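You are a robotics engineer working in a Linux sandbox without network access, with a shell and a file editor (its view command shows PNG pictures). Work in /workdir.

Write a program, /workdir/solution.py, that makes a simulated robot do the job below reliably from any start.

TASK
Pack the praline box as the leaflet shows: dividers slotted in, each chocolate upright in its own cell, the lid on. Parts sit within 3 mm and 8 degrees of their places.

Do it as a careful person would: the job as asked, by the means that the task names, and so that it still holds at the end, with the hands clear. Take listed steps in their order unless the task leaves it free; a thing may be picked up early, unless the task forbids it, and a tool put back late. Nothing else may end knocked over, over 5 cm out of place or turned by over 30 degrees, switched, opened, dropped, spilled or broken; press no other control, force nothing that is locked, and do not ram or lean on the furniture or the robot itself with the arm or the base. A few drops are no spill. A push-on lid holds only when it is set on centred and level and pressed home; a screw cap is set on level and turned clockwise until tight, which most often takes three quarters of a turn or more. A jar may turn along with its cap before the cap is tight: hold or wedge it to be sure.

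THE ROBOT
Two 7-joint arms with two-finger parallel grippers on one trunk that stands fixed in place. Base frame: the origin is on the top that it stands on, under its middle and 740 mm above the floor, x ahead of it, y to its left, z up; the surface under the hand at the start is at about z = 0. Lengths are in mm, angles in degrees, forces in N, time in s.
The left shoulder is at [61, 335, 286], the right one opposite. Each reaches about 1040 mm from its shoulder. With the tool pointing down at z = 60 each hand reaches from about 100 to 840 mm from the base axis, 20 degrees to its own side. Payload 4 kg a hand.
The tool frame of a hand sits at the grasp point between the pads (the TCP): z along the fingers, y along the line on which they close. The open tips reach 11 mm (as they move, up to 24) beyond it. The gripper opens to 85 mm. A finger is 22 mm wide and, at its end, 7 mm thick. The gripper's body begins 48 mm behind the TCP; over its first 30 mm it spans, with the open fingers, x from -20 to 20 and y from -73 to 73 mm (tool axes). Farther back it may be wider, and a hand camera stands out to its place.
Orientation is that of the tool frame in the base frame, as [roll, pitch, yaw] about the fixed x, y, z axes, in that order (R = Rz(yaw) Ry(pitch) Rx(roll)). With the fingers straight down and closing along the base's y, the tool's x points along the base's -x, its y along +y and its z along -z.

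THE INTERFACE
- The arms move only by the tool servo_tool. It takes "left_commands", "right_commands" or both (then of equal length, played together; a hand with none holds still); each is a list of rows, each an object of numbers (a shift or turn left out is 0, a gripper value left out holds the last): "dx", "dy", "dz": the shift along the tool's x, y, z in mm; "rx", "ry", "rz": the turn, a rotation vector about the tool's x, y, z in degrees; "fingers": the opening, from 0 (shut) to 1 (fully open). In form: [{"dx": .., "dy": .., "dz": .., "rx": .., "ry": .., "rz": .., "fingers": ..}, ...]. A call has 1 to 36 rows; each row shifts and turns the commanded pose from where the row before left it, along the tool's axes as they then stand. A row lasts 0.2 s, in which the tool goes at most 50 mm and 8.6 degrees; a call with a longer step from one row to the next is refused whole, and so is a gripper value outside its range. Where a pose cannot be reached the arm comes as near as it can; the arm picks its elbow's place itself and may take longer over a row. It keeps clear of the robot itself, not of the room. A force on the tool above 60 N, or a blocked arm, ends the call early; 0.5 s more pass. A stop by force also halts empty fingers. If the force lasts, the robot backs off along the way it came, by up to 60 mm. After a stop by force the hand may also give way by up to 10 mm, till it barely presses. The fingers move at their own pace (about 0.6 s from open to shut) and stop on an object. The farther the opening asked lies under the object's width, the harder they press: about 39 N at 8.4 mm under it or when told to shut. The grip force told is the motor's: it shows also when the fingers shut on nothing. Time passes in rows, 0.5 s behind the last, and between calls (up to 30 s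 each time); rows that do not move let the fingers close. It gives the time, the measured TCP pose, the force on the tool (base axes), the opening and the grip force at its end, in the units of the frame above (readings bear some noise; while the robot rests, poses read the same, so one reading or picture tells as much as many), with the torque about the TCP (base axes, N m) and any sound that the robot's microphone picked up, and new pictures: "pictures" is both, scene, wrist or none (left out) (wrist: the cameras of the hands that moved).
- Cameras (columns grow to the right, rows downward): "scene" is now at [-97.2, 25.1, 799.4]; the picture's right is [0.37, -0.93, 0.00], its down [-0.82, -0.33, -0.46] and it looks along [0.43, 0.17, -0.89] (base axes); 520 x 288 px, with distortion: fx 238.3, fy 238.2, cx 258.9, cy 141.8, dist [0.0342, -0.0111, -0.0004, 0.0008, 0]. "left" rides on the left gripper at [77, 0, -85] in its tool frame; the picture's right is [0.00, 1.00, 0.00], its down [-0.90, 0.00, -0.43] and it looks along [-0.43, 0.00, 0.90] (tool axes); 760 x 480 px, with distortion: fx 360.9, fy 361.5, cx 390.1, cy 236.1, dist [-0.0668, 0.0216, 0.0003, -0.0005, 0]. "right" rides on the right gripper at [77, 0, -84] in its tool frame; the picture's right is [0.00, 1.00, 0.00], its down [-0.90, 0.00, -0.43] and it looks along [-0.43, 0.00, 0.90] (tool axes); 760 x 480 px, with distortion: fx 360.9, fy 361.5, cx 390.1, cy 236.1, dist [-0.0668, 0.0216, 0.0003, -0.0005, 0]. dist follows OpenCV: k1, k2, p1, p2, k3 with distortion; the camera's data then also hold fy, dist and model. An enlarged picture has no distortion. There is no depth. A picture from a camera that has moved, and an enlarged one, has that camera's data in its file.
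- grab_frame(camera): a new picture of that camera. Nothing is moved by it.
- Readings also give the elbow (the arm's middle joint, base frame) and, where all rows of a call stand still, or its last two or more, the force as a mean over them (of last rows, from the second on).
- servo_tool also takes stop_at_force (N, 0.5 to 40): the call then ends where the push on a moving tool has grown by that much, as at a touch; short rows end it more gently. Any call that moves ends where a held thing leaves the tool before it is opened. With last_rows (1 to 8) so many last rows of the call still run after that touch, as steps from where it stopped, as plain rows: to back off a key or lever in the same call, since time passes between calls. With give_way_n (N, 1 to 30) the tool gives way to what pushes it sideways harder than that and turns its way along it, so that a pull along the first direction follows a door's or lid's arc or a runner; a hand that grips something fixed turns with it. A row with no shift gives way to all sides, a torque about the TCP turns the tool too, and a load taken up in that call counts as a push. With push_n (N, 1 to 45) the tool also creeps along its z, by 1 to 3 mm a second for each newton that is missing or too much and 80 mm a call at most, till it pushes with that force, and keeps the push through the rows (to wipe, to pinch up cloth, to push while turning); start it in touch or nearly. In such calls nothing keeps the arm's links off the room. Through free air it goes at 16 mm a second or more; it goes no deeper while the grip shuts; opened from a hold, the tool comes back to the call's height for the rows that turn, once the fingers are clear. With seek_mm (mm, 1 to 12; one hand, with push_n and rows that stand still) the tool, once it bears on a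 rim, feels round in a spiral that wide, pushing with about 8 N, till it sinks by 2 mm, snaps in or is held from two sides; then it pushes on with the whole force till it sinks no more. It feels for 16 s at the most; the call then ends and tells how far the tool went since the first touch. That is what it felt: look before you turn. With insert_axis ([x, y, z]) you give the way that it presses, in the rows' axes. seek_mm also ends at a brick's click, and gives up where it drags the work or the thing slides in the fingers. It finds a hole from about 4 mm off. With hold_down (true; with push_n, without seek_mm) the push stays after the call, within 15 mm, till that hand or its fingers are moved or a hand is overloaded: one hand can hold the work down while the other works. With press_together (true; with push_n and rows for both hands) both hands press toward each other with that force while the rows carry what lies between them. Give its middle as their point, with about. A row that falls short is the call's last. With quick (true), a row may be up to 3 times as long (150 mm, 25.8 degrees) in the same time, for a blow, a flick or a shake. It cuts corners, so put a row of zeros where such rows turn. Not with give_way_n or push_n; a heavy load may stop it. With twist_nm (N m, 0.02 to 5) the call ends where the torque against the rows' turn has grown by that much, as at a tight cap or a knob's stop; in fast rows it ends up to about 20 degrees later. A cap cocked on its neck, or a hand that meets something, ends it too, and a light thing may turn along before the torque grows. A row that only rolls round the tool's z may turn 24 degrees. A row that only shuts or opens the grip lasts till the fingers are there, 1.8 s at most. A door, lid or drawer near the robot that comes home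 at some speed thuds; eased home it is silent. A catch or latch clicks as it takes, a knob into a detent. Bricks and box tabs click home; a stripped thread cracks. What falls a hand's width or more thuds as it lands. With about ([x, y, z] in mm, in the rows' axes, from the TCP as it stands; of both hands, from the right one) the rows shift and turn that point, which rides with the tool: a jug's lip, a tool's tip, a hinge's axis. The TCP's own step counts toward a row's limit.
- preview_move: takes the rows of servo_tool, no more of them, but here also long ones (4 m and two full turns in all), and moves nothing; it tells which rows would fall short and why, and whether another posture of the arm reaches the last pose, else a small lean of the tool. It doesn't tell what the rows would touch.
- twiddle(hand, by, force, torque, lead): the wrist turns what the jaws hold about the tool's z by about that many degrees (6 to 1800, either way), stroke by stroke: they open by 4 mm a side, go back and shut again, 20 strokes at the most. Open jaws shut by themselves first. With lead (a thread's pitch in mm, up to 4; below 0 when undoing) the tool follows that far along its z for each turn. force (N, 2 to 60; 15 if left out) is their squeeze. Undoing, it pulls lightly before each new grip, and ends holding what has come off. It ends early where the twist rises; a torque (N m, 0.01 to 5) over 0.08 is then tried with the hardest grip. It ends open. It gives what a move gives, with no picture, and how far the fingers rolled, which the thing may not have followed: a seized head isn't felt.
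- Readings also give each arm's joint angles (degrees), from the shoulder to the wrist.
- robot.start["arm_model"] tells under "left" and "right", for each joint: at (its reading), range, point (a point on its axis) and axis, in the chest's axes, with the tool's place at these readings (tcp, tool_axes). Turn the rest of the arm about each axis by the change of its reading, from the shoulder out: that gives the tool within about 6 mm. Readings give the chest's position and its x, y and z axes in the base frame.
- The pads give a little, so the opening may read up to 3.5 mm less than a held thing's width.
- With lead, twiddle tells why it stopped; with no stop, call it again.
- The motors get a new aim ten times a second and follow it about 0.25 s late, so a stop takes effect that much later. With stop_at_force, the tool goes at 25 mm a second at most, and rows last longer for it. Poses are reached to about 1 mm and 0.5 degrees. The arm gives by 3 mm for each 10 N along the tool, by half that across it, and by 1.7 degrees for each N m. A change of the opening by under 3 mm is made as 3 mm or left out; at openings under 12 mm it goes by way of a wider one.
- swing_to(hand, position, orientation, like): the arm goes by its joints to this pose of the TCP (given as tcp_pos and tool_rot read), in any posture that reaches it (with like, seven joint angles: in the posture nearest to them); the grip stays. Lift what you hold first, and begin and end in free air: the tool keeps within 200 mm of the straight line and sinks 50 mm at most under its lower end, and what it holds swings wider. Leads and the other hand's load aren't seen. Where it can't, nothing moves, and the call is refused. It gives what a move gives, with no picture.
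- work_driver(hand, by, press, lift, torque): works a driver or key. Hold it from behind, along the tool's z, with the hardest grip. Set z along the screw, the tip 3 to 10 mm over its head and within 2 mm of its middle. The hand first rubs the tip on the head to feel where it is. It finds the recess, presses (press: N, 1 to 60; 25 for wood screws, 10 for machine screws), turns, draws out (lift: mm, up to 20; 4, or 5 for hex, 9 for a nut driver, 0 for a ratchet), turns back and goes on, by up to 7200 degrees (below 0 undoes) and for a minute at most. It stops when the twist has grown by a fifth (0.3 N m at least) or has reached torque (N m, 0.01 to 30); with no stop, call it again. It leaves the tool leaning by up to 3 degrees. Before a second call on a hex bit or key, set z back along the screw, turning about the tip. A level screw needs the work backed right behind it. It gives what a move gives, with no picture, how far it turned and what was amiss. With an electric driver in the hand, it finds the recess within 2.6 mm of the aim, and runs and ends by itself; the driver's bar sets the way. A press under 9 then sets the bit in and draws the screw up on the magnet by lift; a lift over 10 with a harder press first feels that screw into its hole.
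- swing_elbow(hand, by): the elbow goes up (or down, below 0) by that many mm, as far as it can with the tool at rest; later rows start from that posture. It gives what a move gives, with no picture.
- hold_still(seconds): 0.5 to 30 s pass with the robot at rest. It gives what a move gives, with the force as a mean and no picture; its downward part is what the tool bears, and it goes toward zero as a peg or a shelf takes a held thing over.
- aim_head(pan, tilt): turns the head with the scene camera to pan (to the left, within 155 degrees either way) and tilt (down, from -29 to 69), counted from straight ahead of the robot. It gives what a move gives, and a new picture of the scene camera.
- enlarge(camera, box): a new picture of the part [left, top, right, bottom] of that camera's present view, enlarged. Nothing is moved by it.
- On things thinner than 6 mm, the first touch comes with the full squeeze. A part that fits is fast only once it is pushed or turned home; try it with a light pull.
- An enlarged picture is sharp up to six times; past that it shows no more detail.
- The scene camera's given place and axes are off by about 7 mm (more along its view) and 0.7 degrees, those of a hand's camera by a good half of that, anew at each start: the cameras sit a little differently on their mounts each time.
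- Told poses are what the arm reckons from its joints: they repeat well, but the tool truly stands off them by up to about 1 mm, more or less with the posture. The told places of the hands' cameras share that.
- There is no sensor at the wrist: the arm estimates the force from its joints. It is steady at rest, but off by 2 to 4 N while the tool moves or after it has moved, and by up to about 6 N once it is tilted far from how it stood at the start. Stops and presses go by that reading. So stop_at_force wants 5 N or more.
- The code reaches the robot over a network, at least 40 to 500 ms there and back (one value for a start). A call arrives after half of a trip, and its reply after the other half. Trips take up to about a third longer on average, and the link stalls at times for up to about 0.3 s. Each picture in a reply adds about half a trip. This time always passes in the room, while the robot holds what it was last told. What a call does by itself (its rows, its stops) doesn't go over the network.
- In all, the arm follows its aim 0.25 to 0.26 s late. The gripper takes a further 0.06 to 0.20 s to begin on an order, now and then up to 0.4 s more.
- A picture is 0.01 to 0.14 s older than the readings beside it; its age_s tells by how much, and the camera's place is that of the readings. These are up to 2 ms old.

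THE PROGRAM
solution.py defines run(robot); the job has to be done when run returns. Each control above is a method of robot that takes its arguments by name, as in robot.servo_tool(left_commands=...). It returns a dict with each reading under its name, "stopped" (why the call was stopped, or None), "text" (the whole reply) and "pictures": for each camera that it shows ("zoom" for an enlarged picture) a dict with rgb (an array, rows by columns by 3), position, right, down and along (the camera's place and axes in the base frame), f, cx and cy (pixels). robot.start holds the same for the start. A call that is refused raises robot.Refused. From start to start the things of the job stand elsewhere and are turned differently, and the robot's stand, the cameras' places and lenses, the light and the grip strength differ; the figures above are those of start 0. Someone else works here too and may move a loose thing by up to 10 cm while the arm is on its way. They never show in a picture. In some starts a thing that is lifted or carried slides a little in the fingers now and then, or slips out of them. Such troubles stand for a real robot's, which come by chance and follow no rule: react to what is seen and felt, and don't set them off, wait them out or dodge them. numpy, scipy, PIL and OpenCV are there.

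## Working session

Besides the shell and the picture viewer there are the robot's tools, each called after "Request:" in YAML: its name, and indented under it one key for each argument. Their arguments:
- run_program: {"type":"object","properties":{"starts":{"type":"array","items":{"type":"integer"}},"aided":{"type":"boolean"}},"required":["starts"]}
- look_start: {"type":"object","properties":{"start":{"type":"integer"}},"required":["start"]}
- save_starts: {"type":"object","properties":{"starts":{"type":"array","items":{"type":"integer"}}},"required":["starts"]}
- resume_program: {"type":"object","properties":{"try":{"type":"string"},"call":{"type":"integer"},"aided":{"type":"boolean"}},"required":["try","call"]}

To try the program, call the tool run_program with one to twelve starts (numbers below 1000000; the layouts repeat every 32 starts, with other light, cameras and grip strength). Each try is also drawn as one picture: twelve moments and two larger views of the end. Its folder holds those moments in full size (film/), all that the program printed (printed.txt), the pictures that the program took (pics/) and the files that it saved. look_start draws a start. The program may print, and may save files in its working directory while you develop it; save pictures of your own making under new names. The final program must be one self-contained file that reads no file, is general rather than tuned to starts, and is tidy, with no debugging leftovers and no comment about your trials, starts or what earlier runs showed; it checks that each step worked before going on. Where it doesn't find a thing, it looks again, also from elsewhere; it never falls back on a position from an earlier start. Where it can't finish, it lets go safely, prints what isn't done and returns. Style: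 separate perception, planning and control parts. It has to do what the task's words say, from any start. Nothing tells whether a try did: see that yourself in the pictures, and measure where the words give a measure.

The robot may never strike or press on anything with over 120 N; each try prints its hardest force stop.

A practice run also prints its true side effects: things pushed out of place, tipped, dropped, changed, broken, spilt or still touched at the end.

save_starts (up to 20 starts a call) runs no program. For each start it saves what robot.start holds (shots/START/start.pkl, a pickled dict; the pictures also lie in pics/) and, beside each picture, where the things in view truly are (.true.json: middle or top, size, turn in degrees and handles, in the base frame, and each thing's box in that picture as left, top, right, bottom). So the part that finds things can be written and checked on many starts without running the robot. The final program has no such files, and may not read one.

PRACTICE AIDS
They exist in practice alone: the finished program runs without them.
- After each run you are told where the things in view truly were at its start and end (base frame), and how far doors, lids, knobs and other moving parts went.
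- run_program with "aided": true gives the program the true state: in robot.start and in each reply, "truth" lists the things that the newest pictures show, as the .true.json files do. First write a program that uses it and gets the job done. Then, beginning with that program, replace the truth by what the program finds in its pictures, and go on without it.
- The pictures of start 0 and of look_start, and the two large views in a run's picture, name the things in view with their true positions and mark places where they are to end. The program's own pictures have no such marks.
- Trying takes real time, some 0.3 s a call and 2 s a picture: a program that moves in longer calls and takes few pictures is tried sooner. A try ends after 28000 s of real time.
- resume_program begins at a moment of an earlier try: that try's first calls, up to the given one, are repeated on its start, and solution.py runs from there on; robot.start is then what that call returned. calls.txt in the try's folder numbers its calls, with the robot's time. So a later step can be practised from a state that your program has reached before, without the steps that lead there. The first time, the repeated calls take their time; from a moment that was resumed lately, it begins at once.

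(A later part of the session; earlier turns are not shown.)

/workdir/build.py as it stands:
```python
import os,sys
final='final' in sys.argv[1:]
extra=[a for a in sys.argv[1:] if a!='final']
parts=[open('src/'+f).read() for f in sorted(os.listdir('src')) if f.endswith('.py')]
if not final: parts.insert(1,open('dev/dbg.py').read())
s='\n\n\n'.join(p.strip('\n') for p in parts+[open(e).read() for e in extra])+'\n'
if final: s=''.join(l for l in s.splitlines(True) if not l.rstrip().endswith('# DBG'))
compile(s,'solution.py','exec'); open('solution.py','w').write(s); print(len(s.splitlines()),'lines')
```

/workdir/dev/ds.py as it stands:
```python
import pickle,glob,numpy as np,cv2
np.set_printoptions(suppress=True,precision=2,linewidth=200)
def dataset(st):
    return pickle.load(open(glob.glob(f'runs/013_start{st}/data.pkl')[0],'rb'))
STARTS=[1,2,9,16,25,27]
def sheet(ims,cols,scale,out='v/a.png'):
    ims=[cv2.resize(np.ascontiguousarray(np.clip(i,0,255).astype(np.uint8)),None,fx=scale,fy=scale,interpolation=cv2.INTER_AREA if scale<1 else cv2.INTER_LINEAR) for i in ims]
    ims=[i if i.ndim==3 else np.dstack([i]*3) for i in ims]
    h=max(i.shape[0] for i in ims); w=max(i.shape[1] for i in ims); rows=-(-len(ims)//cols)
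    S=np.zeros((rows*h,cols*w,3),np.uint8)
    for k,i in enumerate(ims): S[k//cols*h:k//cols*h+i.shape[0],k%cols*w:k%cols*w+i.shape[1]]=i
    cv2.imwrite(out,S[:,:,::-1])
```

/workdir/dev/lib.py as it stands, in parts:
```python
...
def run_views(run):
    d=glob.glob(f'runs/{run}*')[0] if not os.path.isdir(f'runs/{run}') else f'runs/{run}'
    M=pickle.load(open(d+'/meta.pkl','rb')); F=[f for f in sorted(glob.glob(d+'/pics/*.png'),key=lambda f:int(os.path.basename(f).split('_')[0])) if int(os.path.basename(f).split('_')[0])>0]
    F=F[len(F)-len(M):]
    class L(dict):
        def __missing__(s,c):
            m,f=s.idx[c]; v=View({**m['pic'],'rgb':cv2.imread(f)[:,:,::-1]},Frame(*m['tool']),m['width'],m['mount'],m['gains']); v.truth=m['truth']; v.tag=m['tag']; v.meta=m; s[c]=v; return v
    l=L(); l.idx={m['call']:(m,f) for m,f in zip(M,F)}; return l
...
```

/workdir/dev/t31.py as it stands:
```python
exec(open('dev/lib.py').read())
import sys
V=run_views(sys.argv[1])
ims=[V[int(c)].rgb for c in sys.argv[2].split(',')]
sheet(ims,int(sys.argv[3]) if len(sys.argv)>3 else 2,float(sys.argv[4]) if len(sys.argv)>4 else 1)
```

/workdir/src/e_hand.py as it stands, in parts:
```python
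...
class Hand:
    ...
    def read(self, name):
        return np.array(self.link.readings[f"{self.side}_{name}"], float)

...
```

```bash
cd /workdir; python3 build.py; cat dev/sum.py
```

```text
2015 lines
import sys,glob,re,numpy as np
for d in sorted(glob.glob(f'runs/{sys.argv[1]}_start*'),key=lambda d:int(d.split('start')[1])):
    try: L=open(d+'/log.txt').read().splitlines()
    except FileNotFoundError: continue
    last={};n=0
    for l in L:
        m=re.search(r'CELL (\w+) (\[.*?\]) \[(.*?)\] ([\d.]+) .*?(TRUE \[(.*?)\] t(\d+))?$',l)
        if m: last[m[2]]=(np.hypot(*map(float,m[3].split())),float(m[4]),np.linalg.norm(list(map(float,m[6].split()))) if m[6] else -1)
    a=np.array(list(last.values())) if last else np.zeros((1,3))
    c=lambda k:sum(k in l for l in L)
    sq=next((l.split('squeeze')[1] for l in L if 'squeeze' in l),'')
    print(d[5:],f'sq{sq} cells {len(last)} meas {a[:,0].max():.1f} sup {a[:,1].min():.2f} true {a[:,2].max():.1f} pinches {c("  pinch")} short {c("SHORT")} notthere {c("NOT THERE")}')
    for l in L:
        if re.search('SETBACK|SLIP|ODD' if len(sys.argv)<3 else sys.argv[2],l): print('    ',l[:150])
```

Request:
run_program:
  starts: [170,163,180,191,181,182,183,184,185,186,187,188]

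```text
start 170: the program ran to its end; ended at 792 s after 449 calls; force stops 0; side effects: none; picture: runs/030_start170/film.png
truly, at the start (base frame, mm): long divider strip middle [163.0, 325.0, 22.0], turned -102.0 degrees; long divider strip middle [196.0, 319.0, 22.0], turned -102.0 degrees; short divider strip middle [228.0, 312.0, 22.0], turned -102.0 degrees; short divider strip middle [260.0, 306.0, 22.0], turned -102.0 degrees; ribboned lid middle [361.0, 285.0, 38.0], turned -102.0 degrees; cherry bonbon middle [279.0, -285.0, 16.0], turned -82.0 degrees; pistachio praline middle [303.0, -443.0, 16.0], turned -42.0 degrees; white truffle middle [291.0, -364.0, 16.0], turned -2.0 degrees; hazelnut praline middle [370.0, -352.0, 16.0], turned 38.0 degrees; foil bonbon middle [382.0, -432.0, 16.0], turned 78.0 degrees; hazelnut praline middle [358.0, -273.0, 16.0], turned 118.0 degrees; white truffle middle [222.0, -375.0, 16.0], turned 158.0 degrees; pistachio praline middle [233.0, -454.0, 16.0], turned -162.0 degrees; cherry bonbon middle [210.0, -295.0, 16.0], turned -122.0 degrees; praline leaflet middle [603.0, -101.0, 133.0], turned -92.0 degrees; praline tray middle [311.0, -361.0, 6.0], turned -82.0 degrees
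truly, at the end (base frame, mm): ribboned lid middle [325.0, -14.0, 52.0], turned 90.0 degrees
long divider: the hand could not get down to it
The box is packed.

start 163: the program ran to its end; ended at 918 s after 512 calls; force stops 0; side effects: none; picture: runs/030_start163/film.png
truly, at the start (base frame, mm): ribboned lid middle [283.0, 559.0, 38.0], turned -109.0 degrees; cherry bonbon middle [200.0, -31.0, 16.0], turned -87.0 degrees; pistachio praline middle [210.0, -191.0, 16.0], turned -47.0 degrees; white truffle middle [205.0, -111.0, 16.0], turned -7.0 degrees; hazelnut praline middle [285.0, -106.0, 16.0], turned 33.0 degrees; foil bonbon middle [289.0, -186.0, 16.0], turned 73.0 degrees; hazelnut praline middle [280.0, -26.0, 16.0], turned 113.0 degrees; white truffle middle [135.0, -115.0, 16.0], turned 153.0 degrees; pistachio praline middle [140.0, -195.0, 16.0], turned -167.0 degrees; cherry bonbon middle [130.0, -35.0, 16.0], turned -127.0 degrees; praline leaflet middle [529.0, 225.0, 133.0], turned -86.0 degrees; praline tray middle [225.0, -109.0, 6.0], turned -87.0 degrees; praline box middle [275.0, 235.0, 34.0], turned -90.0 degrees; packing jig middle [275.0, 235.0, 13.0], turned -90.0 degrees; divider board middle [217.0, 581.0, 10.0], turned -109.0 degrees
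truly, at the end (base frame, mm): ribboned lid middle [276.0, 233.0, 52.0], turned 90.0 degrees; divider board middle [218.0, 581.0, 10.0], turned -109.0 degrees; mould cup board middle [295.0, -920.0, 10.0], turned -90.0 degrees
The box is packed.

start 180: the program ran to its end; ended at 818 s after 483 calls; force stops 0; side effects: none; picture: runs/030_start180/film.png
truly, at the start (base frame, mm): ribboned lid middle [256.0, 548.0, 38.0], turned -107.0 degrees; cherry bonbon middle [282.0, -23.0, 16.0], turned -102.0 degrees; pistachio praline middle [250.0, -179.0, 16.0], turned -62.0 degrees; white truffle middle [266.0, -101.0, 16.0], turned -22.0 degrees; hazelnut praline middle [344.0, -117.0, 16.0], turned 18.0 degrees; foil bonbon middle [328.0, -196.0, 16.0], turned 58.0 degrees; hazelnut praline middle [361.0, -39.0, 16.0], turned 98.0 degrees; white truffle middle [198.0, -87.0, 16.0], turned 138.0 degrees; pistachio praline middle [181.0, -165.0, 16.0], turned 178.0 degrees; cherry bonbon middle [214.0, -8.0, 16.0], turned -142.0 degrees; praline tray middle [286.0, -105.0, 6.0], turned -102.0 degrees; praline box middle [275.0, 235.0, 34.0], turned -90.0 degrees; praline leaflet middle [579.0, 235.0, 133.0], turned -90.0 degrees; packing jig middle [275.0, 235.0, 13.0], turned -90.0 degrees; divider board middle [190.0, 568.0, 10.0], turned -107.0 degrees
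truly, at the end (base frame, mm): ribboned lid middle [276.0, 234.0, 52.0], turned 90.0 degrees; divider board middle [190.0, 568.0, 10.0], turned -107.0 degrees; mould cup board middle [295.0, -920.0, 10.0], turned -90.0 degrees
The box is packed.

start 191: the program ran to its end; ended at 1045 s after 593 calls; force stops 0; side effects: none; picture: runs/030_start191/film.png
truly, at the start (base frame, mm): long divider strip middle [152.0, 135.0, 22.0], turned -88.0 degrees; long divider strip middle [185.0, 135.0, 22.0], turned -88.0 degrees; short divider strip middle [218.0, 136.0, 22.0], turned -88.0 degrees; short divider strip middle [251.0, 137.0, 22.0], turned -88.0 degrees; ribboned lid middle [354.0, 140.0, 38.0], turned -88.0 degrees; cherry bonbon middle [204.0, -456.0, 16.0], turned -87.0 degrees; pistachio praline middle [212.0, -616.0, 16.0], turned -47.0 degrees; white truffle middle [208.0, -536.0, 16.0], turned -7.0 degrees; hazelnut praline middle [288.0, -532.0, 16.0], turned 33.0 degrees; foil bonbon middle [292.0, -612.0, 16.0], turned 73.0 degrees; hazelnut praline middle [284.0, -452.0, 16.0], turned 113.0 degrees; white truffle middle [138.0, -539.0, 16.0], turned 153.0 degrees; pistachio praline middle [142.0, -619.0, 16.0], turned -167.0 degrees; cherry bonbon middle [134.0, -460.0, 16.0], turned -127.0 degrees; praline leaflet middle [585.0, -183.0, 133.0], turned -89.0 degrees; praline tray middle [228.0, -535.0, 6.0], turned -87.0 degrees
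truly, at the end (base frame, mm): ribboned lid middle [326.0, -215.0, 52.0], turned 90.0 degrees; praline tray middle [228.0, -535.0, 6.0], turned -87.0 degrees; fountain parts board middle [120.0, 940.0, 10.0], turned -90.0 degrees
The box is packed.

start 181: the program ran to its end; ended at 1238 s after 622 calls; force stops 0; side effects: none; picture: runs/030_start181/film.png
truly, at the start (base frame, mm): long divider strip middle [143.0, 130.0, 22.0], turned -93.0 degrees; long divider strip middle [176.0, 129.0, 22.0], turned -93.0 degrees; short divider strip middle [209.0, 127.0, 22.0], turned -93.0 degrees; short divider strip middle [242.0, 126.0, 22.0], turned -93.0 degrees; ribboned lid middle [344.0, 121.0, 38.0], turned -93.0 degrees; cherry bonbon middle [245.0, -454.0, 16.0], turned -93.0 degrees; pistachio praline middle [238.0, -614.0, 16.0], turned -53.0 degrees; white truffle middle [242.0, -534.0, 16.0], turned -13.0 degrees; hazelnut praline middle [322.0, -538.0, 16.0], turned 27.0 degrees; foil bonbon middle [318.0, -618.0, 16.0], turned 67.0 degrees; hazelnut praline middle [325.0, -458.0, 16.0], turned 107.0 degrees; praline leaflet middle [563.0, -192.0, 133.0], turned -93.0 degrees; praline box middle [325.0, -215.0, 34.0], turned -90.0 degrees; packing jig middle [325.0, -215.0, 13.0], turned -90.0 degrees; praline tray middle [262.0, -535.0, 6.0], turned -93.0 degrees; divider board middle [275.0, 125.0, 10.0], turned -93.0 degrees
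truly, at the end (base frame, mm): long divider strip middle [348.0, -216.0, 31.0], turned 90.0 degrees; long divider strip middle [304.0, -216.0, 31.0], turned 90.0 degrees; short divider strip middle [233.0, 119.0, 21.0], turned -96.0 degrees; short divider strip middle [326.0, -192.0, 31.0], turned 180.0 degrees; ribboned lid middle [344.0, 121.0, 38.0], turned -93.0 degrees; cherry bonbon middle [245.0, -454.0, 16.0], turned -93.0 degrees; pistachio praline middle [238.0, -614.0, 16.0], turned -53.0 degrees; white truffle middle [242.0, -534.0, 16.0], turned -13.0 degrees; hazelnut praline middle [322.0, -538.0, 16.0], turned 27.0 degrees; foil bonbon middle [318.0, -618.0, 16.0], turned 67.0 degrees; hazelnut praline middle [325.0, -458.0, 16.0], turned 107.0 degrees; white truffle middle [172.0, -531.0, 16.0], turned 147.0 degrees; pistachio praline middle [168.0, -611.0, 16.0], turned -173.0 degrees; praline tray middle [262.0, -535.0, 6.0], turned -93.0 degrees; fountain parts board middle [120.0, 940.0, 10.0], turned -90.0 degrees
short divider: it slipped out of the fingers
short divider: it slipped out of the fingers
short divider: it slipped out of the fingers
short divider: the fingers met something
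short divider: it slipped out of the fingers
short divider: it is never where it was seen
short divider: it is never where it was seen
short divider: it is never where it was seen
short divider: it is never where it was seen
short divider: it is never where it was seen
short divider: it is never where it was seen
Not done: 1 of the dividers, the pralines, the lid.

start 182: the program ran to its end; ended at 926 s after 560 calls; force stops 0; side effects: none; picture: runs/030_start182/film.png
truly, at the start (base frame, mm): long divider strip middle [195.0, 281.0, 22.0], turned -84.0 degrees; long divider strip middle [227.0, 285.0, 22.0], turned -84.0 degrees; short divider strip middle [260.0, 288.0, 22.0], turned -84.0 degrees; short divider strip middle [293.0, 292.0, 22.0], turned -84.0 degrees; ribboned lid middle [395.0, 304.0, 38.0], turned -84.0 degrees; cherry bonbon middle [309.0, -230.0, 16.0], turned -96.0 degrees; pistachio praline middle [293.0, -389.0, 16.0], turned -56.0 degrees; white truffle middle [301.0, -309.0, 16.0], turned -16.0 degrees; hazelnut praline middle [380.0, -317.0, 16.0], turned 24.0 degrees; foil bonbon middle [372.0, -397.0, 16.0], turned 64.0 degrees; hazelnut praline middle [389.0, -238.0, 16.0], turned 104.0 degrees; white truffle middle [231.0, -302.0, 16.0], turned 144.0 degrees; pistachio praline middle [223.0, -381.0, 16.0], turned -176.0 degrees; cherry bonbon middle [240.0, -222.0, 16.0], turned -136.0 degrees; praline leaflet middle [610.0, -59.0, 133.0], turned -92.0 degrees; praline tray middle [321.0, -311.0, 6.0], turned -96.0 degrees
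truly, at the end (base frame, mm): ribboned lid middle [326.0, -14.0, 52.0], turned -90.0 degrees
long divider: it slipped out of the fingers
The box is packed.

start 183: the program ran to its end; ended at 855 s after 555 calls; force stops 0; side effects: none; picture: runs/030_start183/film.png
truly, at the start (base frame, mm): long divider strip middle [209.0, 388.0, 22.0], turned -84.0 degrees; long divider strip middle [242.0, 391.0, 22.0], turned -84.0 degrees; short divider strip middle [275.0, 394.0, 22.0], turned -84.0 degrees; short divider strip middle [308.0, 397.0, 22.0], turned -84.0 degrees; ribboned lid middle [410.0, 407.0, 38.0], turned -84.0 degrees; cherry bonbon middle [286.0, -166.0, 16.0], turned -74.0 degrees; pistachio praline middle [331.0, -319.0, 16.0], turned -34.0 degrees; white truffle middle [309.0, -242.0, 16.0], turned 6.0 degrees; hazelnut praline middle [385.0, -220.0, 16.0], turned 46.0 degrees; foil bonbon middle [408.0, -297.0, 16.0], turned 86.0 degrees; hazelnut praline middle [363.0, -143.0, 16.0], turned 126.0 degrees; white truffle middle [241.0, -262.0, 16.0], turned 166.0 degrees; pistachio praline middle [264.0, -339.0, 16.0], turned -154.0 degrees; cherry bonbon middle [219.0, -185.0, 16.0], turned -114.0 degrees; praline box middle [325.0, 85.0, 34.0], turned -90.0 degrees; praline leaflet middle [629.0, 85.0, 133.0], turned -90.0 degrees
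truly, at the end (base frame, mm): ribboned lid middle [325.0, 84.0, 52.0], turned -90.0 degrees; divider board middle [342.0, 400.0, 10.0], turned -84.0 degrees
The box is packed.

start 184: the program ran to its end; ended at 620 s after 379 calls; force stops 0; side effects: none; picture: runs/030_start184/film.png
truly, at the start (base frame, mm): long divider strip middle [192.0, 316.0, 22.0], turned -93.0 degrees; long divider strip middle [225.0, 315.0, 22.0], turned -93.0 degrees; short divider strip middle [258.0, 313.0, 22.0], turned -93.0 degrees; short divider strip middle [291.0, 312.0, 22.0], turned -93.0 degrees; ribboned lid middle [394.0, 307.0, 38.0], turned -93.0 degrees; cherry bonbon middle [291.0, -233.0, 16.0], turned -97.0 degrees; pistachio praline middle [273.0, -392.0, 16.0], turned -57.0 degrees; white truffle middle [282.0, -313.0, 16.0], turned -17.0 degrees; hazelnut praline middle [362.0, -322.0, 16.0], turned 23.0 degrees; foil bonbon middle [352.0, -401.0, 16.0], turned 63.0 degrees; hazelnut praline middle [371.0, -242.0, 16.0], turned 103.0 degrees; white truffle middle [213.0, -304.0, 16.0], turned 143.0 degrees; pistachio praline middle [203.0, -384.0, 16.0], turned -177.0 degrees; cherry bonbon middle [222.0, -225.0, 16.0], turned -137.0 degrees; praline leaflet middle [595.0, 33.0, 133.0], turned -90.0 degrees; praline box middle [325.0, -15.0, 34.0], turned -90.0 degrees
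truly, at the end (base frame, mm): ribboned lid middle [324.0, -15.0, 52.0], turned -90.0 degrees
pistachio praline: the fingers closed on nothing
The box is packed.

start 185: the program ran to its end; ended at 775 s after 422 calls; force stops 0; side effects: none; picture: runs/030_start185/film.png
truly, at the start (base frame, mm): long divider strip middle [147.0, 63.0, 22.0], turned -79.0 degrees; long divider strip middle [179.0, 69.0, 22.0], turned -79.0 degrees; short divider strip middle [212.0, 75.0, 22.0], turned -79.0 degrees; short divider strip middle [244.0, 82.0, 22.0], turned -79.0 degrees; ribboned lid middle [345.0, 101.0, 38.0], turned -79.0 degrees; cherry bonbon middle [266.0, -480.0, 16.0], turned -99.0 degrees; pistachio praline middle [242.0, -638.0, 16.0], turned -59.0 degrees; white truffle middle [254.0, -559.0, 16.0], turned -19.0 degrees; hazelnut praline middle [333.0, -571.0, 16.0], turned 21.0 degrees; foil bonbon middle [321.0, -651.0, 16.0], turned 61.0 degrees; hazelnut praline middle [345.0, -492.0, 16.0], turned 101.0 degrees; white truffle middle [185.0, -549.0, 16.0], turned 141.0 degrees; pistachio praline middle [173.0, -628.0, 16.0], turned -179.0 degrees; cherry bonbon middle [197.0, -470.0, 16.0], turned -139.0 degrees; praline leaflet middle [589.0, -267.0, 133.0], turned -93.0 degrees; praline tray middle [274.0, -562.0, 6.0], turned -99.0 degrees
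truly, at the end (base frame, mm): ribboned lid middle [326.0, -215.0, 52.0], turned 90.0 degrees; hazelnut praline middle [325.0, -263.0, 34.0], turned 147.0 degrees; praline tray middle [274.0, -562.0, 6.0], turned -99.0 degrees; fountain parts board middle [120.0, 940.0, 10.0], turned -90.0 degrees
The box is packed.

start 186: the program ran to its end; ended at 636 s after 405 calls; force stops 0; side effects: none; picture: runs/030_start186/film.png
truly, at the start (base frame, mm): long divider strip middle [204.0, 500.0, 22.0], turned -76.0 degrees; long divider strip middle [236.0, 508.0, 22.0], turned -76.0 degrees; short divider strip middle [268.0, 516.0, 22.0], turned -76.0 degrees; short divider strip middle [300.0, 524.0, 22.0], turned -76.0 degrees; ribboned lid middle [400.0, 550.0, 38.0], turned -76.0 degrees; cherry bonbon middle [250.0, -28.0, 16.0], turned -100.0 degrees; pistachio praline middle [221.0, -186.0, 16.0], turned -60.0 degrees; white truffle middle [235.0, -107.0, 16.0], turned -20.0 degrees; hazelnut praline middle [314.0, -122.0, 16.0], turned 20.0 degrees; foil bonbon middle [300.0, -200.0, 16.0], turned 60.0 degrees; hazelnut praline middle [328.0, -43.0, 16.0], turned 100.0 degrees; white truffle middle [166.0, -95.0, 16.0], turned 140.0 degrees; pistachio praline middle [152.0, -173.0, 16.0], turned 180.0 degrees; cherry bonbon middle [181.0, -16.0, 16.0], turned -140.0 degrees; praline leaflet middle [551.0, 105.0, 133.0], turned -91.0 degrees; praline tray middle [255.0, -111.0, 6.0], turned -100.0 degrees
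truly, at the end (base frame, mm): ribboned lid middle [326.0, 185.0, 52.0], turned -90.0 degrees; divider board middle [333.0, 533.0, 10.0], turned -76.0 degrees
white praline: no arm reaches it
The box is packed.

start 187: the program ran to its end; ended at 672 s after 442 calls; force stops 0; side effects: none; picture: runs/030_start187/film.png
truly, at the start (base frame, mm): long divider strip middle [199.0, 406.0, 22.0], turned -79.0 degrees; long divider strip middle [231.0, 413.0, 22.0], turned -79.0 degrees; short divider strip middle [264.0, 419.0, 22.0], turned -79.0 degrees; short divider strip middle [296.0, 426.0, 22.0], turned -79.0 degrees; ribboned lid middle [397.0, 446.0, 38.0], turned -79.0 degrees; cherry bonbon middle [317.0, -60.0, 16.0], turned -91.0 degrees; pistachio praline middle [315.0, -220.0, 16.0], turned -51.0 degrees; white truffle middle [316.0, -140.0, 16.0], turned -11.0 degrees; hazelnut praline middle [396.0, -141.0, 16.0], turned 29.0 degrees; foil bonbon middle [395.0, -221.0, 16.0], turned 69.0 degrees; hazelnut praline middle [397.0, -61.0, 16.0], turned 109.0 degrees; white truffle middle [246.0, -139.0, 16.0], turned 149.0 degrees; pistachio praline middle [245.0, -219.0, 16.0], turned -171.0 degrees; cherry bonbon middle [247.0, -59.0, 16.0], turned -131.0 degrees; praline tray middle [336.0, -140.0, 6.0], turned -91.0 degrees; praline box middle [325.0, 135.0, 34.0], turned -90.0 degrees
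truly, at the end (base frame, mm): ribboned lid middle [327.0, 135.0, 52.0], turned -90.0 degrees; divider board middle [329.0, 432.0, 10.0], turned -79.0 degrees
white praline: the fingers closed on nothing
The box is packed.

start 188: the program ran to its end; ended at 653 s after 418 calls; force stops 0; side effects: none; picture: runs/030_start188/film.png
truly, at the start (base frame, mm): long divider strip middle [201.0, 362.0, 22.0], turned -86.0 degrees; long divider strip middle [234.0, 365.0, 22.0], turned -86.0 degrees; short divider strip middle [266.0, 368.0, 22.0], turned -86.0 degrees; short divider strip middle [299.0, 370.0, 22.0], turned -86.0 degrees; ribboned lid middle [402.0, 378.0, 38.0], turned -86.0 degrees; cherry bonbon middle [294.0, -151.0, 16.0], turned -99.0 degrees; pistachio praline middle [268.0, -309.0, 16.0], turned -59.0 degrees; white truffle middle [281.0, -230.0, 16.0], turned -19.0 degrees; hazelnut praline middle [360.0, -243.0, 16.0], turned 21.0 degrees; foil bonbon middle [347.0, -322.0, 16.0], turned 61.0 degrees; hazelnut praline middle [373.0, -164.0, 16.0], turned 101.0 degrees; white truffle middle [212.0, -219.0, 16.0], turned 141.0 degrees; pistachio praline middle [199.0, -298.0, 16.0], turned -179.0 degrees; cherry bonbon middle [225.0, -140.0, 16.0], turned -139.0 degrees; praline leaflet middle [616.0, 74.0, 133.0], turned -88.0 degrees; praline tray middle [301.0, -234.0, 6.0], turned -99.0 degrees
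truly, at the end (base frame, mm): ribboned lid middle [325.0, 86.0, 52.0], turned -90.0 degrees
short divider: the fingers met something
short divider: the fingers met something
short divider: the fingers met something
The box is packed.
```

```bash
cd /workdir; python3 dev/sum.py 030 'SETBACK|SLIP|ODD|END lid|SHORT'
```

```text
030_start163 sq 18.0 20.0 cells 9 meas 1.8 sup 0.88 true -1.0 pinches 13 short 0 notthere 0
     [511 912] END lid (0.8 -0.8 0.0 | 0.0 0.0 -0.1) 1.0  
030_start170 sq 31.5 28.1 cells 9 meas 1.5 sup 0.56 true -1.0 pinches 9 short 1 notthere 0
     [83 160] SHORT right [28.67  0.69] None [ 89.3  38.4  10.1 108.4  69.1  -3.4 -75.6] [ 82.74  41.78   0.   108.94   0.     6.15  -3.61]
     [83 160] SETBACK long divider the hand could not get down to it
     [448 784] END lid (-0.6 -0.2 -0.1 | 0.0 0.0 0.1) 1.0  
030_start180 sq 17.9 19.5 cells 9 meas 1.5 sup 0.42 true -1.0 pinches 9 short 0 notthere 1
     [482 812] END lid (0.4 -0.3 -0.0 | 0.0 0.0 0.1) 1.0  
030_start181 sq 23.5 23.7 cells 0 meas 0.0 sup 0.00 true 0.0 pinches 0 short 2 notthere 36
     [3 4] SHORT left [8.56 0.14] None [ 39.   54.5  -2.6   7.    2.3 118.4 140.7] [ 39.3   56.93   0.     0.     0.   123.07 140.8 ]
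     [99 184] SLIP [265.16  55.72  85.4 ] 0.0 23.1 stopped in row 5 (right hand): the held thing left the tool; the commanded pose is now the measured one 
     [99 184] SETBACK short divider it slipped out of the fingers
     [134 250] SHORT right [89.11 27.07] None [-175.3  -29.   -85.3   95.9  -33.1   83.9   59.2] [-67.     6.6    0.    92.79   0.    80.6    7.  ]
     [164 323] SLIP [239.37 159.23  44.6 ] 13.3 0.1 None 5
     [164 323] SETBACK short divider it slipped out of the fingers
     [199 400] SLIP [234.8  161.42  44.3 ] 13.3 0.1 None 5
     [199 400] SETBACK short divider it slipped out of the fingers
     [233 469] SETBACK short divider the fingers met something
     [273 550] SLIP [227.15  77.58  45.3 ] 12.9 0.1 None 5
     [273 550] SETBACK short divider it slipped out of the fingers
     [380 774] SETBACK short divider it is never where it was seen
     [428 864] SETBACK short divider it is never where it was seen
     [473 948] SETBACK short divider it is never where it was seen
     [521 1039] SETBACK short divider it is never where it was seen
     [568 1130] SETBACK short divider it is never where it was seen
     [616 1226] SETBACK short divider it is never where it was seen
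030_start182 sq 25.9 24.9 cells 9 meas 1.6 sup 0.85 true -1.0 pinches 13 short 0 notthere 2
     [74 139] SLIP [246.85 251.83  84.79] 0.0 25.6 stopped in row 4 (right hand): the held thing left the tool; the commanded pose is now the measured one 
     [74 139] SETBACK long divider it slipped out of the fingers
     [558 916] END lid (0.7 0.4 -0.1 | 0.0 0.0 0.0) 1.0  
030_start183 sq 30.6 30.6 cells 9 meas 1.7 sup 0.81 true -1.0 pinches 18 short 0 notthere 1
     [553 847] END lid (-0.9 -0.7 0.2 | 0.0 0.0 -0.1) 1.0  
030_start184 sq 26.4 26.1 cells 9 meas 1.7 sup 0.69 true -1.0 pinches 3 short 0 notthere 0
     [219 396] SETBACK pistachio praline the fingers closed on nothing
     [377 613] END lid (0.2 1.4 0.1 | 0.0 0.0 -0.1) 1.0  
030_start185 sq 16.3 17.5 cells 9 meas 1.4 sup 0.77 true -1.0 pinches 7 short 0 notthere 0
     [420 767] END lid (0.6 -0.8 0.1 | 0.0 0.0 0.1) 0.9  
030_start186 sq 18.8 18.1 cells 9 meas 1.5 sup 0.42 true -1.0 pinches 6 short 0 notthere 0
     [220 381] SETBACK white praline no arm reaches it
     [402 628] END lid (-1.0 0.0 0.2 | 0.0 0.0 -0.1) 1.0  
030_start187 sq 29.0 29.2 cells 9 meas 1.3 sup 0.85 true -1.0 pinches 9 short 0 notthere 0
     [230 379] SETBACK white praline the fingers closed on nothing
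     [441 667] END lid (-0.5 0.1 -0.1 | 0.0 0.0 0.0) 1.0  
030_start188 sq 33.2 30.1 cells 9 meas 1.4 sup 0.42 true -1.0 pinches 3 short 0 notthere 1
     [130 201] SETBACK short divider the fingers met something
     [140 216] SETBACK short divider the fingers met something
     [151 236] SETBACK short divider the fingers met something
     [417 646] END lid (-0.0 0.5 -0.1 | 0.0 0.0 0.1) 1.0  
030_start191 sq 18.7 18.2 cells 9 meas 1.6 sup 0.77 true -1.0 pinches 18 short 1 notthere 0
     [153 267] SHORT right [103.75  21.31] None [-175.5  -44.1 -107.   116.4  -50.7   64.6  175.1] [-55.8   27.97   0.   117.61  -7.52  36.84 121.91]
     [591 1036] END lid (0.8 -1.0 0.2 | 0.0 0.0 -0.1) 1.0  
```

```bash
cd /workdir; cat runs/030_start181/log.txt | cut -c1-190 | head -150
```

```text
[2 3] lag left [8.85 0.14] ['left hand out of reach, approached as far as the arm can']
[3 4] SHORT left [8.56 0.14] None [ 39.   54.5  -2.6   7.    2.3 118.4 140.7] [ 39.3   56.93   0.     0.     0.   123.07 140.8 ]
[7 23] squeeze 23.5 23.7
[32 61] calib right 6 [ 3.69  0.45  5.17 -0.06  0.04  0.02] (325.4 -215.1 0.0 | 0.0 0.0 0.1) 0.95
[32 61] plan long right 0.01 [0.   0.   9.76] 87.51 5.0 -90.0
[35 70]   box (-0.7 0.1 0.0 | 0.0 0.0 0.0) 1.0 1.0 
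[38 79]   part (141.7 130.3 13.0 | 0.0 0.0 87.6) 
[41 85]   grip 2.4 23.0 (-2.2 0.5 33.1 | 180.0 -5.1 0.0) [ 0.3 -2.1  3.6]
[45 93]   box (-0.0 -0.0 0.0 | 0.0 0.0 -0.0) 1.0 1.0 
[45 93]    ends 2.61 1.81
[45 93]   held (2.6 0.4 0.0 | 0.0 0.0 -0.1) 0 2.4 
[48 98]   box (0.2 -0.4 0.0 | 0.0 0.0 -0.1) 1.0 0.9 
[48 98]   held (-0.0 -0.4 0.0 | 0.0 0.0 0.0) 0 2.4 
[48 98]   in along 0.37 lat 0.17 -0.26 z 45.2 pitch -0.10 [ 0.2 -1.   2.3]
[50 102]   down along -0.53 lat -0.17 -0.34 z 21.5 pitch -0.10 [ 0.5 -1.6  1.7]
[58 114]   box (0.7 1.3 0.0 | 0.0 0.0 0.2) 0.88 0.66 
[58 114]   box (0.7 -0.3 0.0 | 0.0 0.0 -0.1) 1.0 1.0 
[58 114] END long  
[58 114]    lifts [ 1.02  0.3   0.66 -4.24] [ 0.52 -0.07  1.06 -0.37]
[58 114] plan long right 0.09 [ 0.    0.   10.71] 87.51 10.0 -90.0
[61 117]   box (-0.2 -0.2 0.0 | 0.0 0.0 0.0) 1.0 0.99 
[63 125] lag right [1.7  0.41] []
[65 126]   part (174.3 129.0 13.0 | 0.0 0.0 87.6) 
[68 132]   grip 2.4 23.7 (-3.5 -0.4 33.5 | 180.0 -9.6 -0.1) [ 0.5 -1.8  5.4]
[71 141] lag right [2.13 0.15] []
[73 142]   box (-1.1 -0.1 0.0 | 0.0 0.0 -0.0) 1.0 1.0 
[73 142]    ends 2.37 None
[73 142]   held (2.4 -0.8 0.0 | 0.0 0.0 -0.2) 0 2.4 
[74 144] lag right [1.62 0.32] []
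[77 148]   box (-0.2 0.1 0.0 | 0.0 0.0 -0.0) 1.0 0.92 
[77 148]   held (0.0 0.4 -0.0 | -0.0 0.0 0.1) 0 2.4 
[77 148]   in along 0.26 lat 0.96 1.20 z 43.3 pitch -0.10 [ 0.1 -0.6  1.5]
[79 153]   down along -0.50 lat 1.04 1.24 z 21.4 pitch -0.20 [-0.4  0.1  5.9]
[87 164]   box (0.9 0.8 0.0 | 0.0 0.0 0.0) 1.0 0.89 
[87 164]   box (1.0 -0.8 0.0 | 0.0 0.0 0.2) 0.99 0.92 
[87 164] END long  
[87 164]    lifts [ 1.9   0.77 -0.38 -4.57] [ 0.8  -0.21  0.17 -0.56]
[87 164] plan short right 0.1 [0.  0.  8.8] 87.39 0.0 0.0
[90 170]   box (-0.2 0.2 0.0 | 0.0 0.0 -0.3) 1.0 1.0 
[93 174]   part (207.7 127.4 13.0 | 0.0 0.0 87.5) 
[96 180]   grip 2.4 23.1 (-0.2 -0.6 32.1 | 180.0 0.1 -0.1) [ 1.7 -1.2  3.2]
[99 184] SLIP [265.16  55.72  85.4 ] 0.0 23.1 stopped in row 5 (right hand): the held thing left the tool; the commanded pose is now the measured one 15
[99 184] SETBACK short divider it slipped out of the fingers
[110 201]   box (-0.5 1.0 0.0 | 0.0 0.0 0.1) 0.97 0.95 
[110 201]   box (0.4 -1.1 0.0 | 0.0 0.0 -0.0) 1.0 1.0 
[110 201] END short  
[110 201]    lifts [inf inf inf inf] [inf inf inf inf]
[131 234]    bar 15909 5247 (229.5 119.1 19.9 | 96.8 0.1 85.8) 39385 0.74 1
[131 234]    bar 8784 4127 (236.0 119.4 29.7 | 75.2 -0.1 -92.4) 36427 0.49 -1
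[131 234]    bar 3763 1990 (229.5 119.1 19.9 | 96.8 0.1 85.8) 39385 0.74 1
[131 234]    bar 1773 1252 (236.0 119.4 29.8 | 106.0 0.1 87.6) 36306 0.48 1
[131 234]    bar 515 173 (229.5 119.2 19.3 | 103.6 -0.6 85.7) 39348 0.69 1
[131 234] strays [265.16  55.72  25.  ] (220.5 119.8 19.9 | 90.0 0.1 85.8) (227.3 119.8 32.0 | -104.8 -0.1 -92.4)  
[131 234] plan handover right 1.3 [-42.   0.   9.] 0.05 [0.  0.  8.8] 0.0 (400.0 -110.0 170.0 | -45.0 0.0 0.0)
[133 249] lag right [88.96 27.07] ['right hand out of reach, approached as far as the arm can']
[134 250] SHORT right [89.11 27.07] None [-175.3  -29.   -85.3   95.9  -33.1   83.9   59.2] [-67.     6.6    0.    92.79   0.    80.6    7.  ]
[151 284] calib left 6 [-2.12  1.67 -4.89 -0.32  0.13  0.4 ] (326.4 -214.7 0.0 | 0.0 0.0 -0.1) 1.0
[152 292] lag left [2.17 0.14] []
[154 297] lag left [3.47 0.24] []
[156 306] lag right [3.   0.32] []
[158 310] lag right [3.31 0.25] []
[160 313]   touch (-0.6 3.2 -4.2 | -0.1 -0.2 0.2) [ 0.8 -0.2  3.9]
[161 314] lag right [3.01 0.  ] []
[163 322]   edge grip 19.9 17.3 (-41.7 -2.0 11.1 | -90.0 -85.8 -179.9) [-4.2 -2.4  5.7]
[164 323] SLIP [239.37 159.23  44.6 ] 13.3 0.1 None 5
[164 323] SETBACK short divider it slipped out of the fingers
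[173 337]   box (0.1 1.0 0.0 | 0.0 0.0 0.2) 0.98 0.97 
[173 337]   box (-0.5 -2.0 0.0 | 0.0 0.0 -0.1) 0.87 0.61 
[173 337] END short  
[173 337]    lifts [inf inf inf inf] [inf inf inf inf]
[176 344] lag right [1.7 0.3] []
[190 363]    bar 13796 5456 (232.7 119.0 23.1 | 95.9 -1.6 87.7) 40433 0.55 1
[190 363]    bar 5703 1434 (229.7 119.0 17.9 | 79.6 -0.3 -92.4) 39703 0.57 -1
[190 363]    bar 4142 3303 (232.8 119.0 22.7 | 95.6 -0.3 87.6) 40502 0.51 1
[190 363]    bar 839 494 (232.8 117.7 22.7 | 95.5 -0.1 87.6) 40320 0.48 1
[190 363]    bar 345 137 (231.3 118.9 20.4 | 99.8 -2.5 85.7) 40566 0.41 1
[190 363] strays [265.16  55.72  25.  ] (223.8 119.4 22.7 | 90.0 -0.3 87.6) (220.7 119.3 17.9 | -90.0 -0.3 -92.4)  
[190 363] plan handover right 0.48 [-42.   0.   9.] 0.05 [0.  0.  8.8] 0.0 (400.0 -110.0 170.0 | -45.0 0.0 0.0)
[191 377] lag right [2.22 0.2 ] []
[198 398]   edge grip 19.9 17.1 (-42.9 1.7 8.8 | -90.0 -87.6 179.7) [ 1.  -2.2  7.2]
[199 400] SLIP [234.8  161.42  44.3 ] 13.3 0.1 None 5
[199 400] SETBACK short divider it slipped out of the fingers
[202 404] lag right [1.9  0.08] []
[208 412]   box (0.6 1.8 0.0 | 0.0 0.0 0.1) 1.0 0.97 
[208 412]   box (-0.9 -1.8 0.0 | 0.0 0.0 -0.1) 0.96 0.68 
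[208 412] END short  
[208 412]    lifts [inf inf inf inf] [inf inf inf inf]
[224 440]    bar 15268 5042 (229.0 119.5 18.6 | -75.5 -0.0 86.6) 39045 0.9 -1
[224 440]    bar 8295 4276 (230.8 119.2 20.7 | 105.4 -3.2 84.2) 37242 0.39 1
[224 440]    bar 3803 1443 (228.7 119.5 18.4 | 81.7 -0.5 -92.9) 39050 0.9 -1
[224 440]    bar 2313 1586 (234.5 119.4 25.5 | 102.8 0.5 87.6) 34865 0.5 1
[224 440]    bar 590 292 (229.5 142.6 25.6 | 106.4 24.2 85.2) 13158 0.13 1
[224 440] strays [265.16  55.72  25.  ] (219.7 120.0 18.4 | -90.0 -0.5 -92.9) (225.5 119.8 25.5 | 90.0 0.5 87.6)  
[224 440] plan handover right 0.46 [42.  0.  9.] 0.05 [0.  0.  8.8] 0.0 (400.0 -110.0 170.0 | -45.0 0.0 0.0)
[229 463] lag right [3.98 0.23] []
[231 466] lag right [3.2  0.23] []
[233 469]   touch (-1.5 -3.3 -16.1 | 0.1 -0.1 -0.0) [ 0.3 -2.7  3.4]
[233 469] SETBACK short divider the fingers met something
[235 473] lag right [2.98 0.17] []
[237 476] lag right [2.23 0.36] []
[240 481] lag right [2.16 0.15] []
[244 486]   box (0.7 1.9 0.0 | 0.0 0.0 0.1) 0.97 0.94 
[244 486]   box (-0.6 -2.1 0.0 | 0.0 0.0 -0.1) 0.96 0.62 
[244 486] END short  
[244 486]    lifts [inf inf inf inf] [inf inf inf inf]
[245 490] lag right [2.9  0.25] []
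[250 496] lag right [1.79 0.28] []
[253 500] lag right [2.06 0.44] []
[262 512]    bar 15121 5092 (228.8 119.4 18.3 | 81.2 -0.4 -93.0) 39281 0.81 -1
[262 512]    bar 7743 2659 (228.8 119.4 18.3 | 98.7 0.4 87.0) 39278 0.81 1
[262 512]    bar 5084 2470 (234.6 119.3 25.5 | 74.9 -0.4 -92.4) 35251 0.49 -1
[262 512]    bar 2072 986 (228.8 119.3 18.2 | 80.3 -0.4 -93.0) 39450 0.81 -1
[262 512]    bar 1086 678 (237.8 119.3 31.5 | 148.4 1.7 87.4) 23666 0.45 1
[262 512] strays [265.16  55.72  25.  ] (219.8 119.8 18.2 | -90.0 -0.4 -93.0) (225.9 119.6 27.9 | -105.1 -0.4 -92.4)  
[262 512] plan handover left 0.61 [-42.   0.   9.] 0.11 [0.   0.   9.76] -5.0 (400.0 110.0 170.0 | 45.0 0.0 0.0)
[264 528] lag right [1.76 0.51] []
[267 536] lag left [1.52 0.26] []
[270 541]   touch (-0.2 0.4 -6.3 | 0.1 0.2 -0.4) [-0.1  1.   1.1]
[272 548]   edge grip 20.3 17.4 (-42.4 2.9 11.2 | -90.0 -87.0 0.4) [2.7 1.4 1.6]
[273 550] SLIP [227.15  77.58  45.3 ] 12.9 0.1 None 5
[273 550] SETBACK short divider it slipped out of the fingers
[281 564]   box (0.4 1.4 0.0 | 0.0 0.0 -0.1) 1.0 0.84 
[281 564]   box (-0.0 -0.4 0.0 | 0.0 0.0 0.1) 1.0 1.0 
[281 564] END short  
[281 564]    lifts [inf inf inf inf] [inf inf inf inf]
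[287 575] lag left [1.99 0.46] []
[299 595]    bar 17335 5227 (228.8 120.7 20.8 | 96.8 0.8 84.7) 43661 0.5 1
[299 595]    bar 9911 4347 (235.9 127.3 25.0 | 97.4 0.3 89.1) 44810 0.55 -1
[299 595]    bar 4917 1971 (230.5 127.5 16.2 | 76.8 4.6 -93.9) 42971 0.21 1
[299 595]    bar 2512 1707 (235.9 127.0 25.4 | 101.1 0.3 89.1) 44801 0.53 -1
[299 595]    bar 805 309 (228.8 120.7 20.7 | 97.9 0.9 84.7) 43612 0.5 1
[299 595] strays [265.16  55.72  25.  ] (244.9 127.2 25.0 | -90.0 0.3 89.1) (219.9 121.5 20.8 | 90.0 0.8 84.7)  
[299 595] plan handover right 0.78 [42.  0.  9.] 0.11 [0.   0.   9.76] -5.0 (330.0 0.0 170.0 | -45.0 0.0 0.0)
[300 609] lag left [3.07 0.65] []
[307 627]   edge grip 17.8 17.3 (42.7 2.0 8.5 | 90.0 89.1 -0.3) [ 1.1 -0.4  5.2]
[311 638]   meeting (0.0 -0.9 -0.0 | -0.0 0.0 -0.4)  (330.0 6.0 176.8 | -44.9 -0.2 -0.4)
[314 644]   taken 2.4 [-0.7  1.8 -0.5] [-0.1 -4.5  3.7]
[321 659]   box (0.4 -0.0 0.0 | 0.0 0.0 -0.1) 1.0 0.95 
[321 659]    ends 2.88 4.35
[321 659]   held (2.9 0.2 0.0 | 0.0 0.0 0.1) 0 2.4 
[324 663]   box (-0.1 0.0 0.0 | 0.0 0.0 0.1) 1.0 0.86 
[324 663]   held (-0.0 0.3 0.0 | 0.0 0.0 0.1) 0 2.4 
[324 663]   in along 0.36 lat -0.23 -0.18 z 44.8 pitch 0.03 [-2.   0.4 -2. ]
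[326 668]   down along 0.30 lat -0.84 -0.74 z 23.2 pitch -0.07 [-0.8  1.3  3.2]
[332 675]   box (0.0 -0.6 0.0 | 0.0 0.0 -0.1) 1.0 0.98 
[332 675]   box (-0.0 -0.2 0.0 | 0.0 0.0 0.2) 1.0 0.98 
[332 675] END short  
[332 675]    lifts [ 4.31  2.04  0.88 -0.89] [ 4.25  1.59  1.68 -0.58]
[334 679] plan short left 0.06 [0.   0.   9.76] 84.39 5.0 0.0
[335 684] lag left [1.55 0.09] []
```

```bash
cd /workdir; sed -n 151,175p runs/030_start181/log.txt | cut -c1-190; python3 - <<'E'
exec(open('dev/lib.py').read())
V=run_views('030_start181')
print([(c,V.idx[c][0]['tag']) for c in V.idx if 95<c<135 or 330<c<350])
E
```

```text
[337 686]   box (-0.1 -0.2 0.0 | 0.0 0.0 -0.1) 1.0 1.0 
[339 690]   NOT THERE (237.2 123.0 13.0 | 0.0 0.0 84.4) 
[341 696] plan short left 0.06 [0.   0.   9.76] 85.4 5.0 0.0
[342 700] lag left [1.53 0.26] []
[344 701]   box (0.1 0.0 0.0 | 0.0 0.0 0.0) 1.0 0.99 
[347 707]   NOT THERE (235.0 122.4 13.0 | 0.0 0.0 85.4) 
[350 713] plan short left 0.06 [0.   0.   9.76] 85.2 5.0 0.0
[352 718]   box (0.2 0.1 0.0 | 0.0 0.0 -0.0) 1.0 0.99 
[354 722]   NOT THERE (235.1 122.6 13.0 | 0.0 0.0 85.2) 
[356 726] plan short left 0.06 [0.   0.   9.76] 85.1 5.0 0.0
[358 730]   box (-0.1 -0.1 0.0 | 0.0 0.0 0.0) 1.0 1.0 
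[360 734]   NOT THERE (235.5 122.6 13.0 | 0.0 0.0 85.1) 
[363 740] plan short left 0.06 [0.   0.   9.76] 85.2 5.0 0.0
[365 744]   box (-0.1 0.1 0.0 | 0.0 0.0 -0.0) 1.0 1.0 
[367 748]   NOT THERE (235.9 122.3 13.0 | 0.0 0.0 85.2) 
[370 755] plan short left 0.06 [0.   0.   9.76] 85.1 5.0 0.0
[371 759] lag left [1.55 0.3 ] []
[373 761]   box (0.1 -0.1 0.0 | 0.0 0.0 0.0) 1.0 1.0 
[375 767] lag left [1.83 0.1 ] []
[377 768]   NOT THERE (235.1 122.6 13.0 | 0.0 0.0 85.1) 
[380 774] SETBACK short divider it is never where it was seen
[384 778] plan short left 0.06 [0.   0.   9.76] 84.36 5.0 0.0
[386 783]   box (0.2 -0.3 0.0 | 0.0 0.0 0.0) 1.0 1.0 
[388 787]   NOT THERE (235.5 122.4 13.0 | 0.0 0.0 84.4) 
[391 793] plan short left 0.06 [0.   0.   9.76] 85.2 5.0 0.0
[(104, 'overview'), (107, 'look_round'), (110, 'look_round'), (113, 'look_round'), (116, 'look_round'), (119, 'look_round'), (122, 'look_round'), (125, 'look_round'), (128, 'look_round'), (131, 'look_round'), (332, 'look_round'), (334, 'search'), (337, 'over_box'), (339, 'approach'), (341, 'overview'), (344, 'over_box'), (347, 'approach')]
```

```bash
cd /workdir; python3 dev/t31.py 030_start181 93,113,119,128,339,341 3 0.8
```

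```text
(no output)
```

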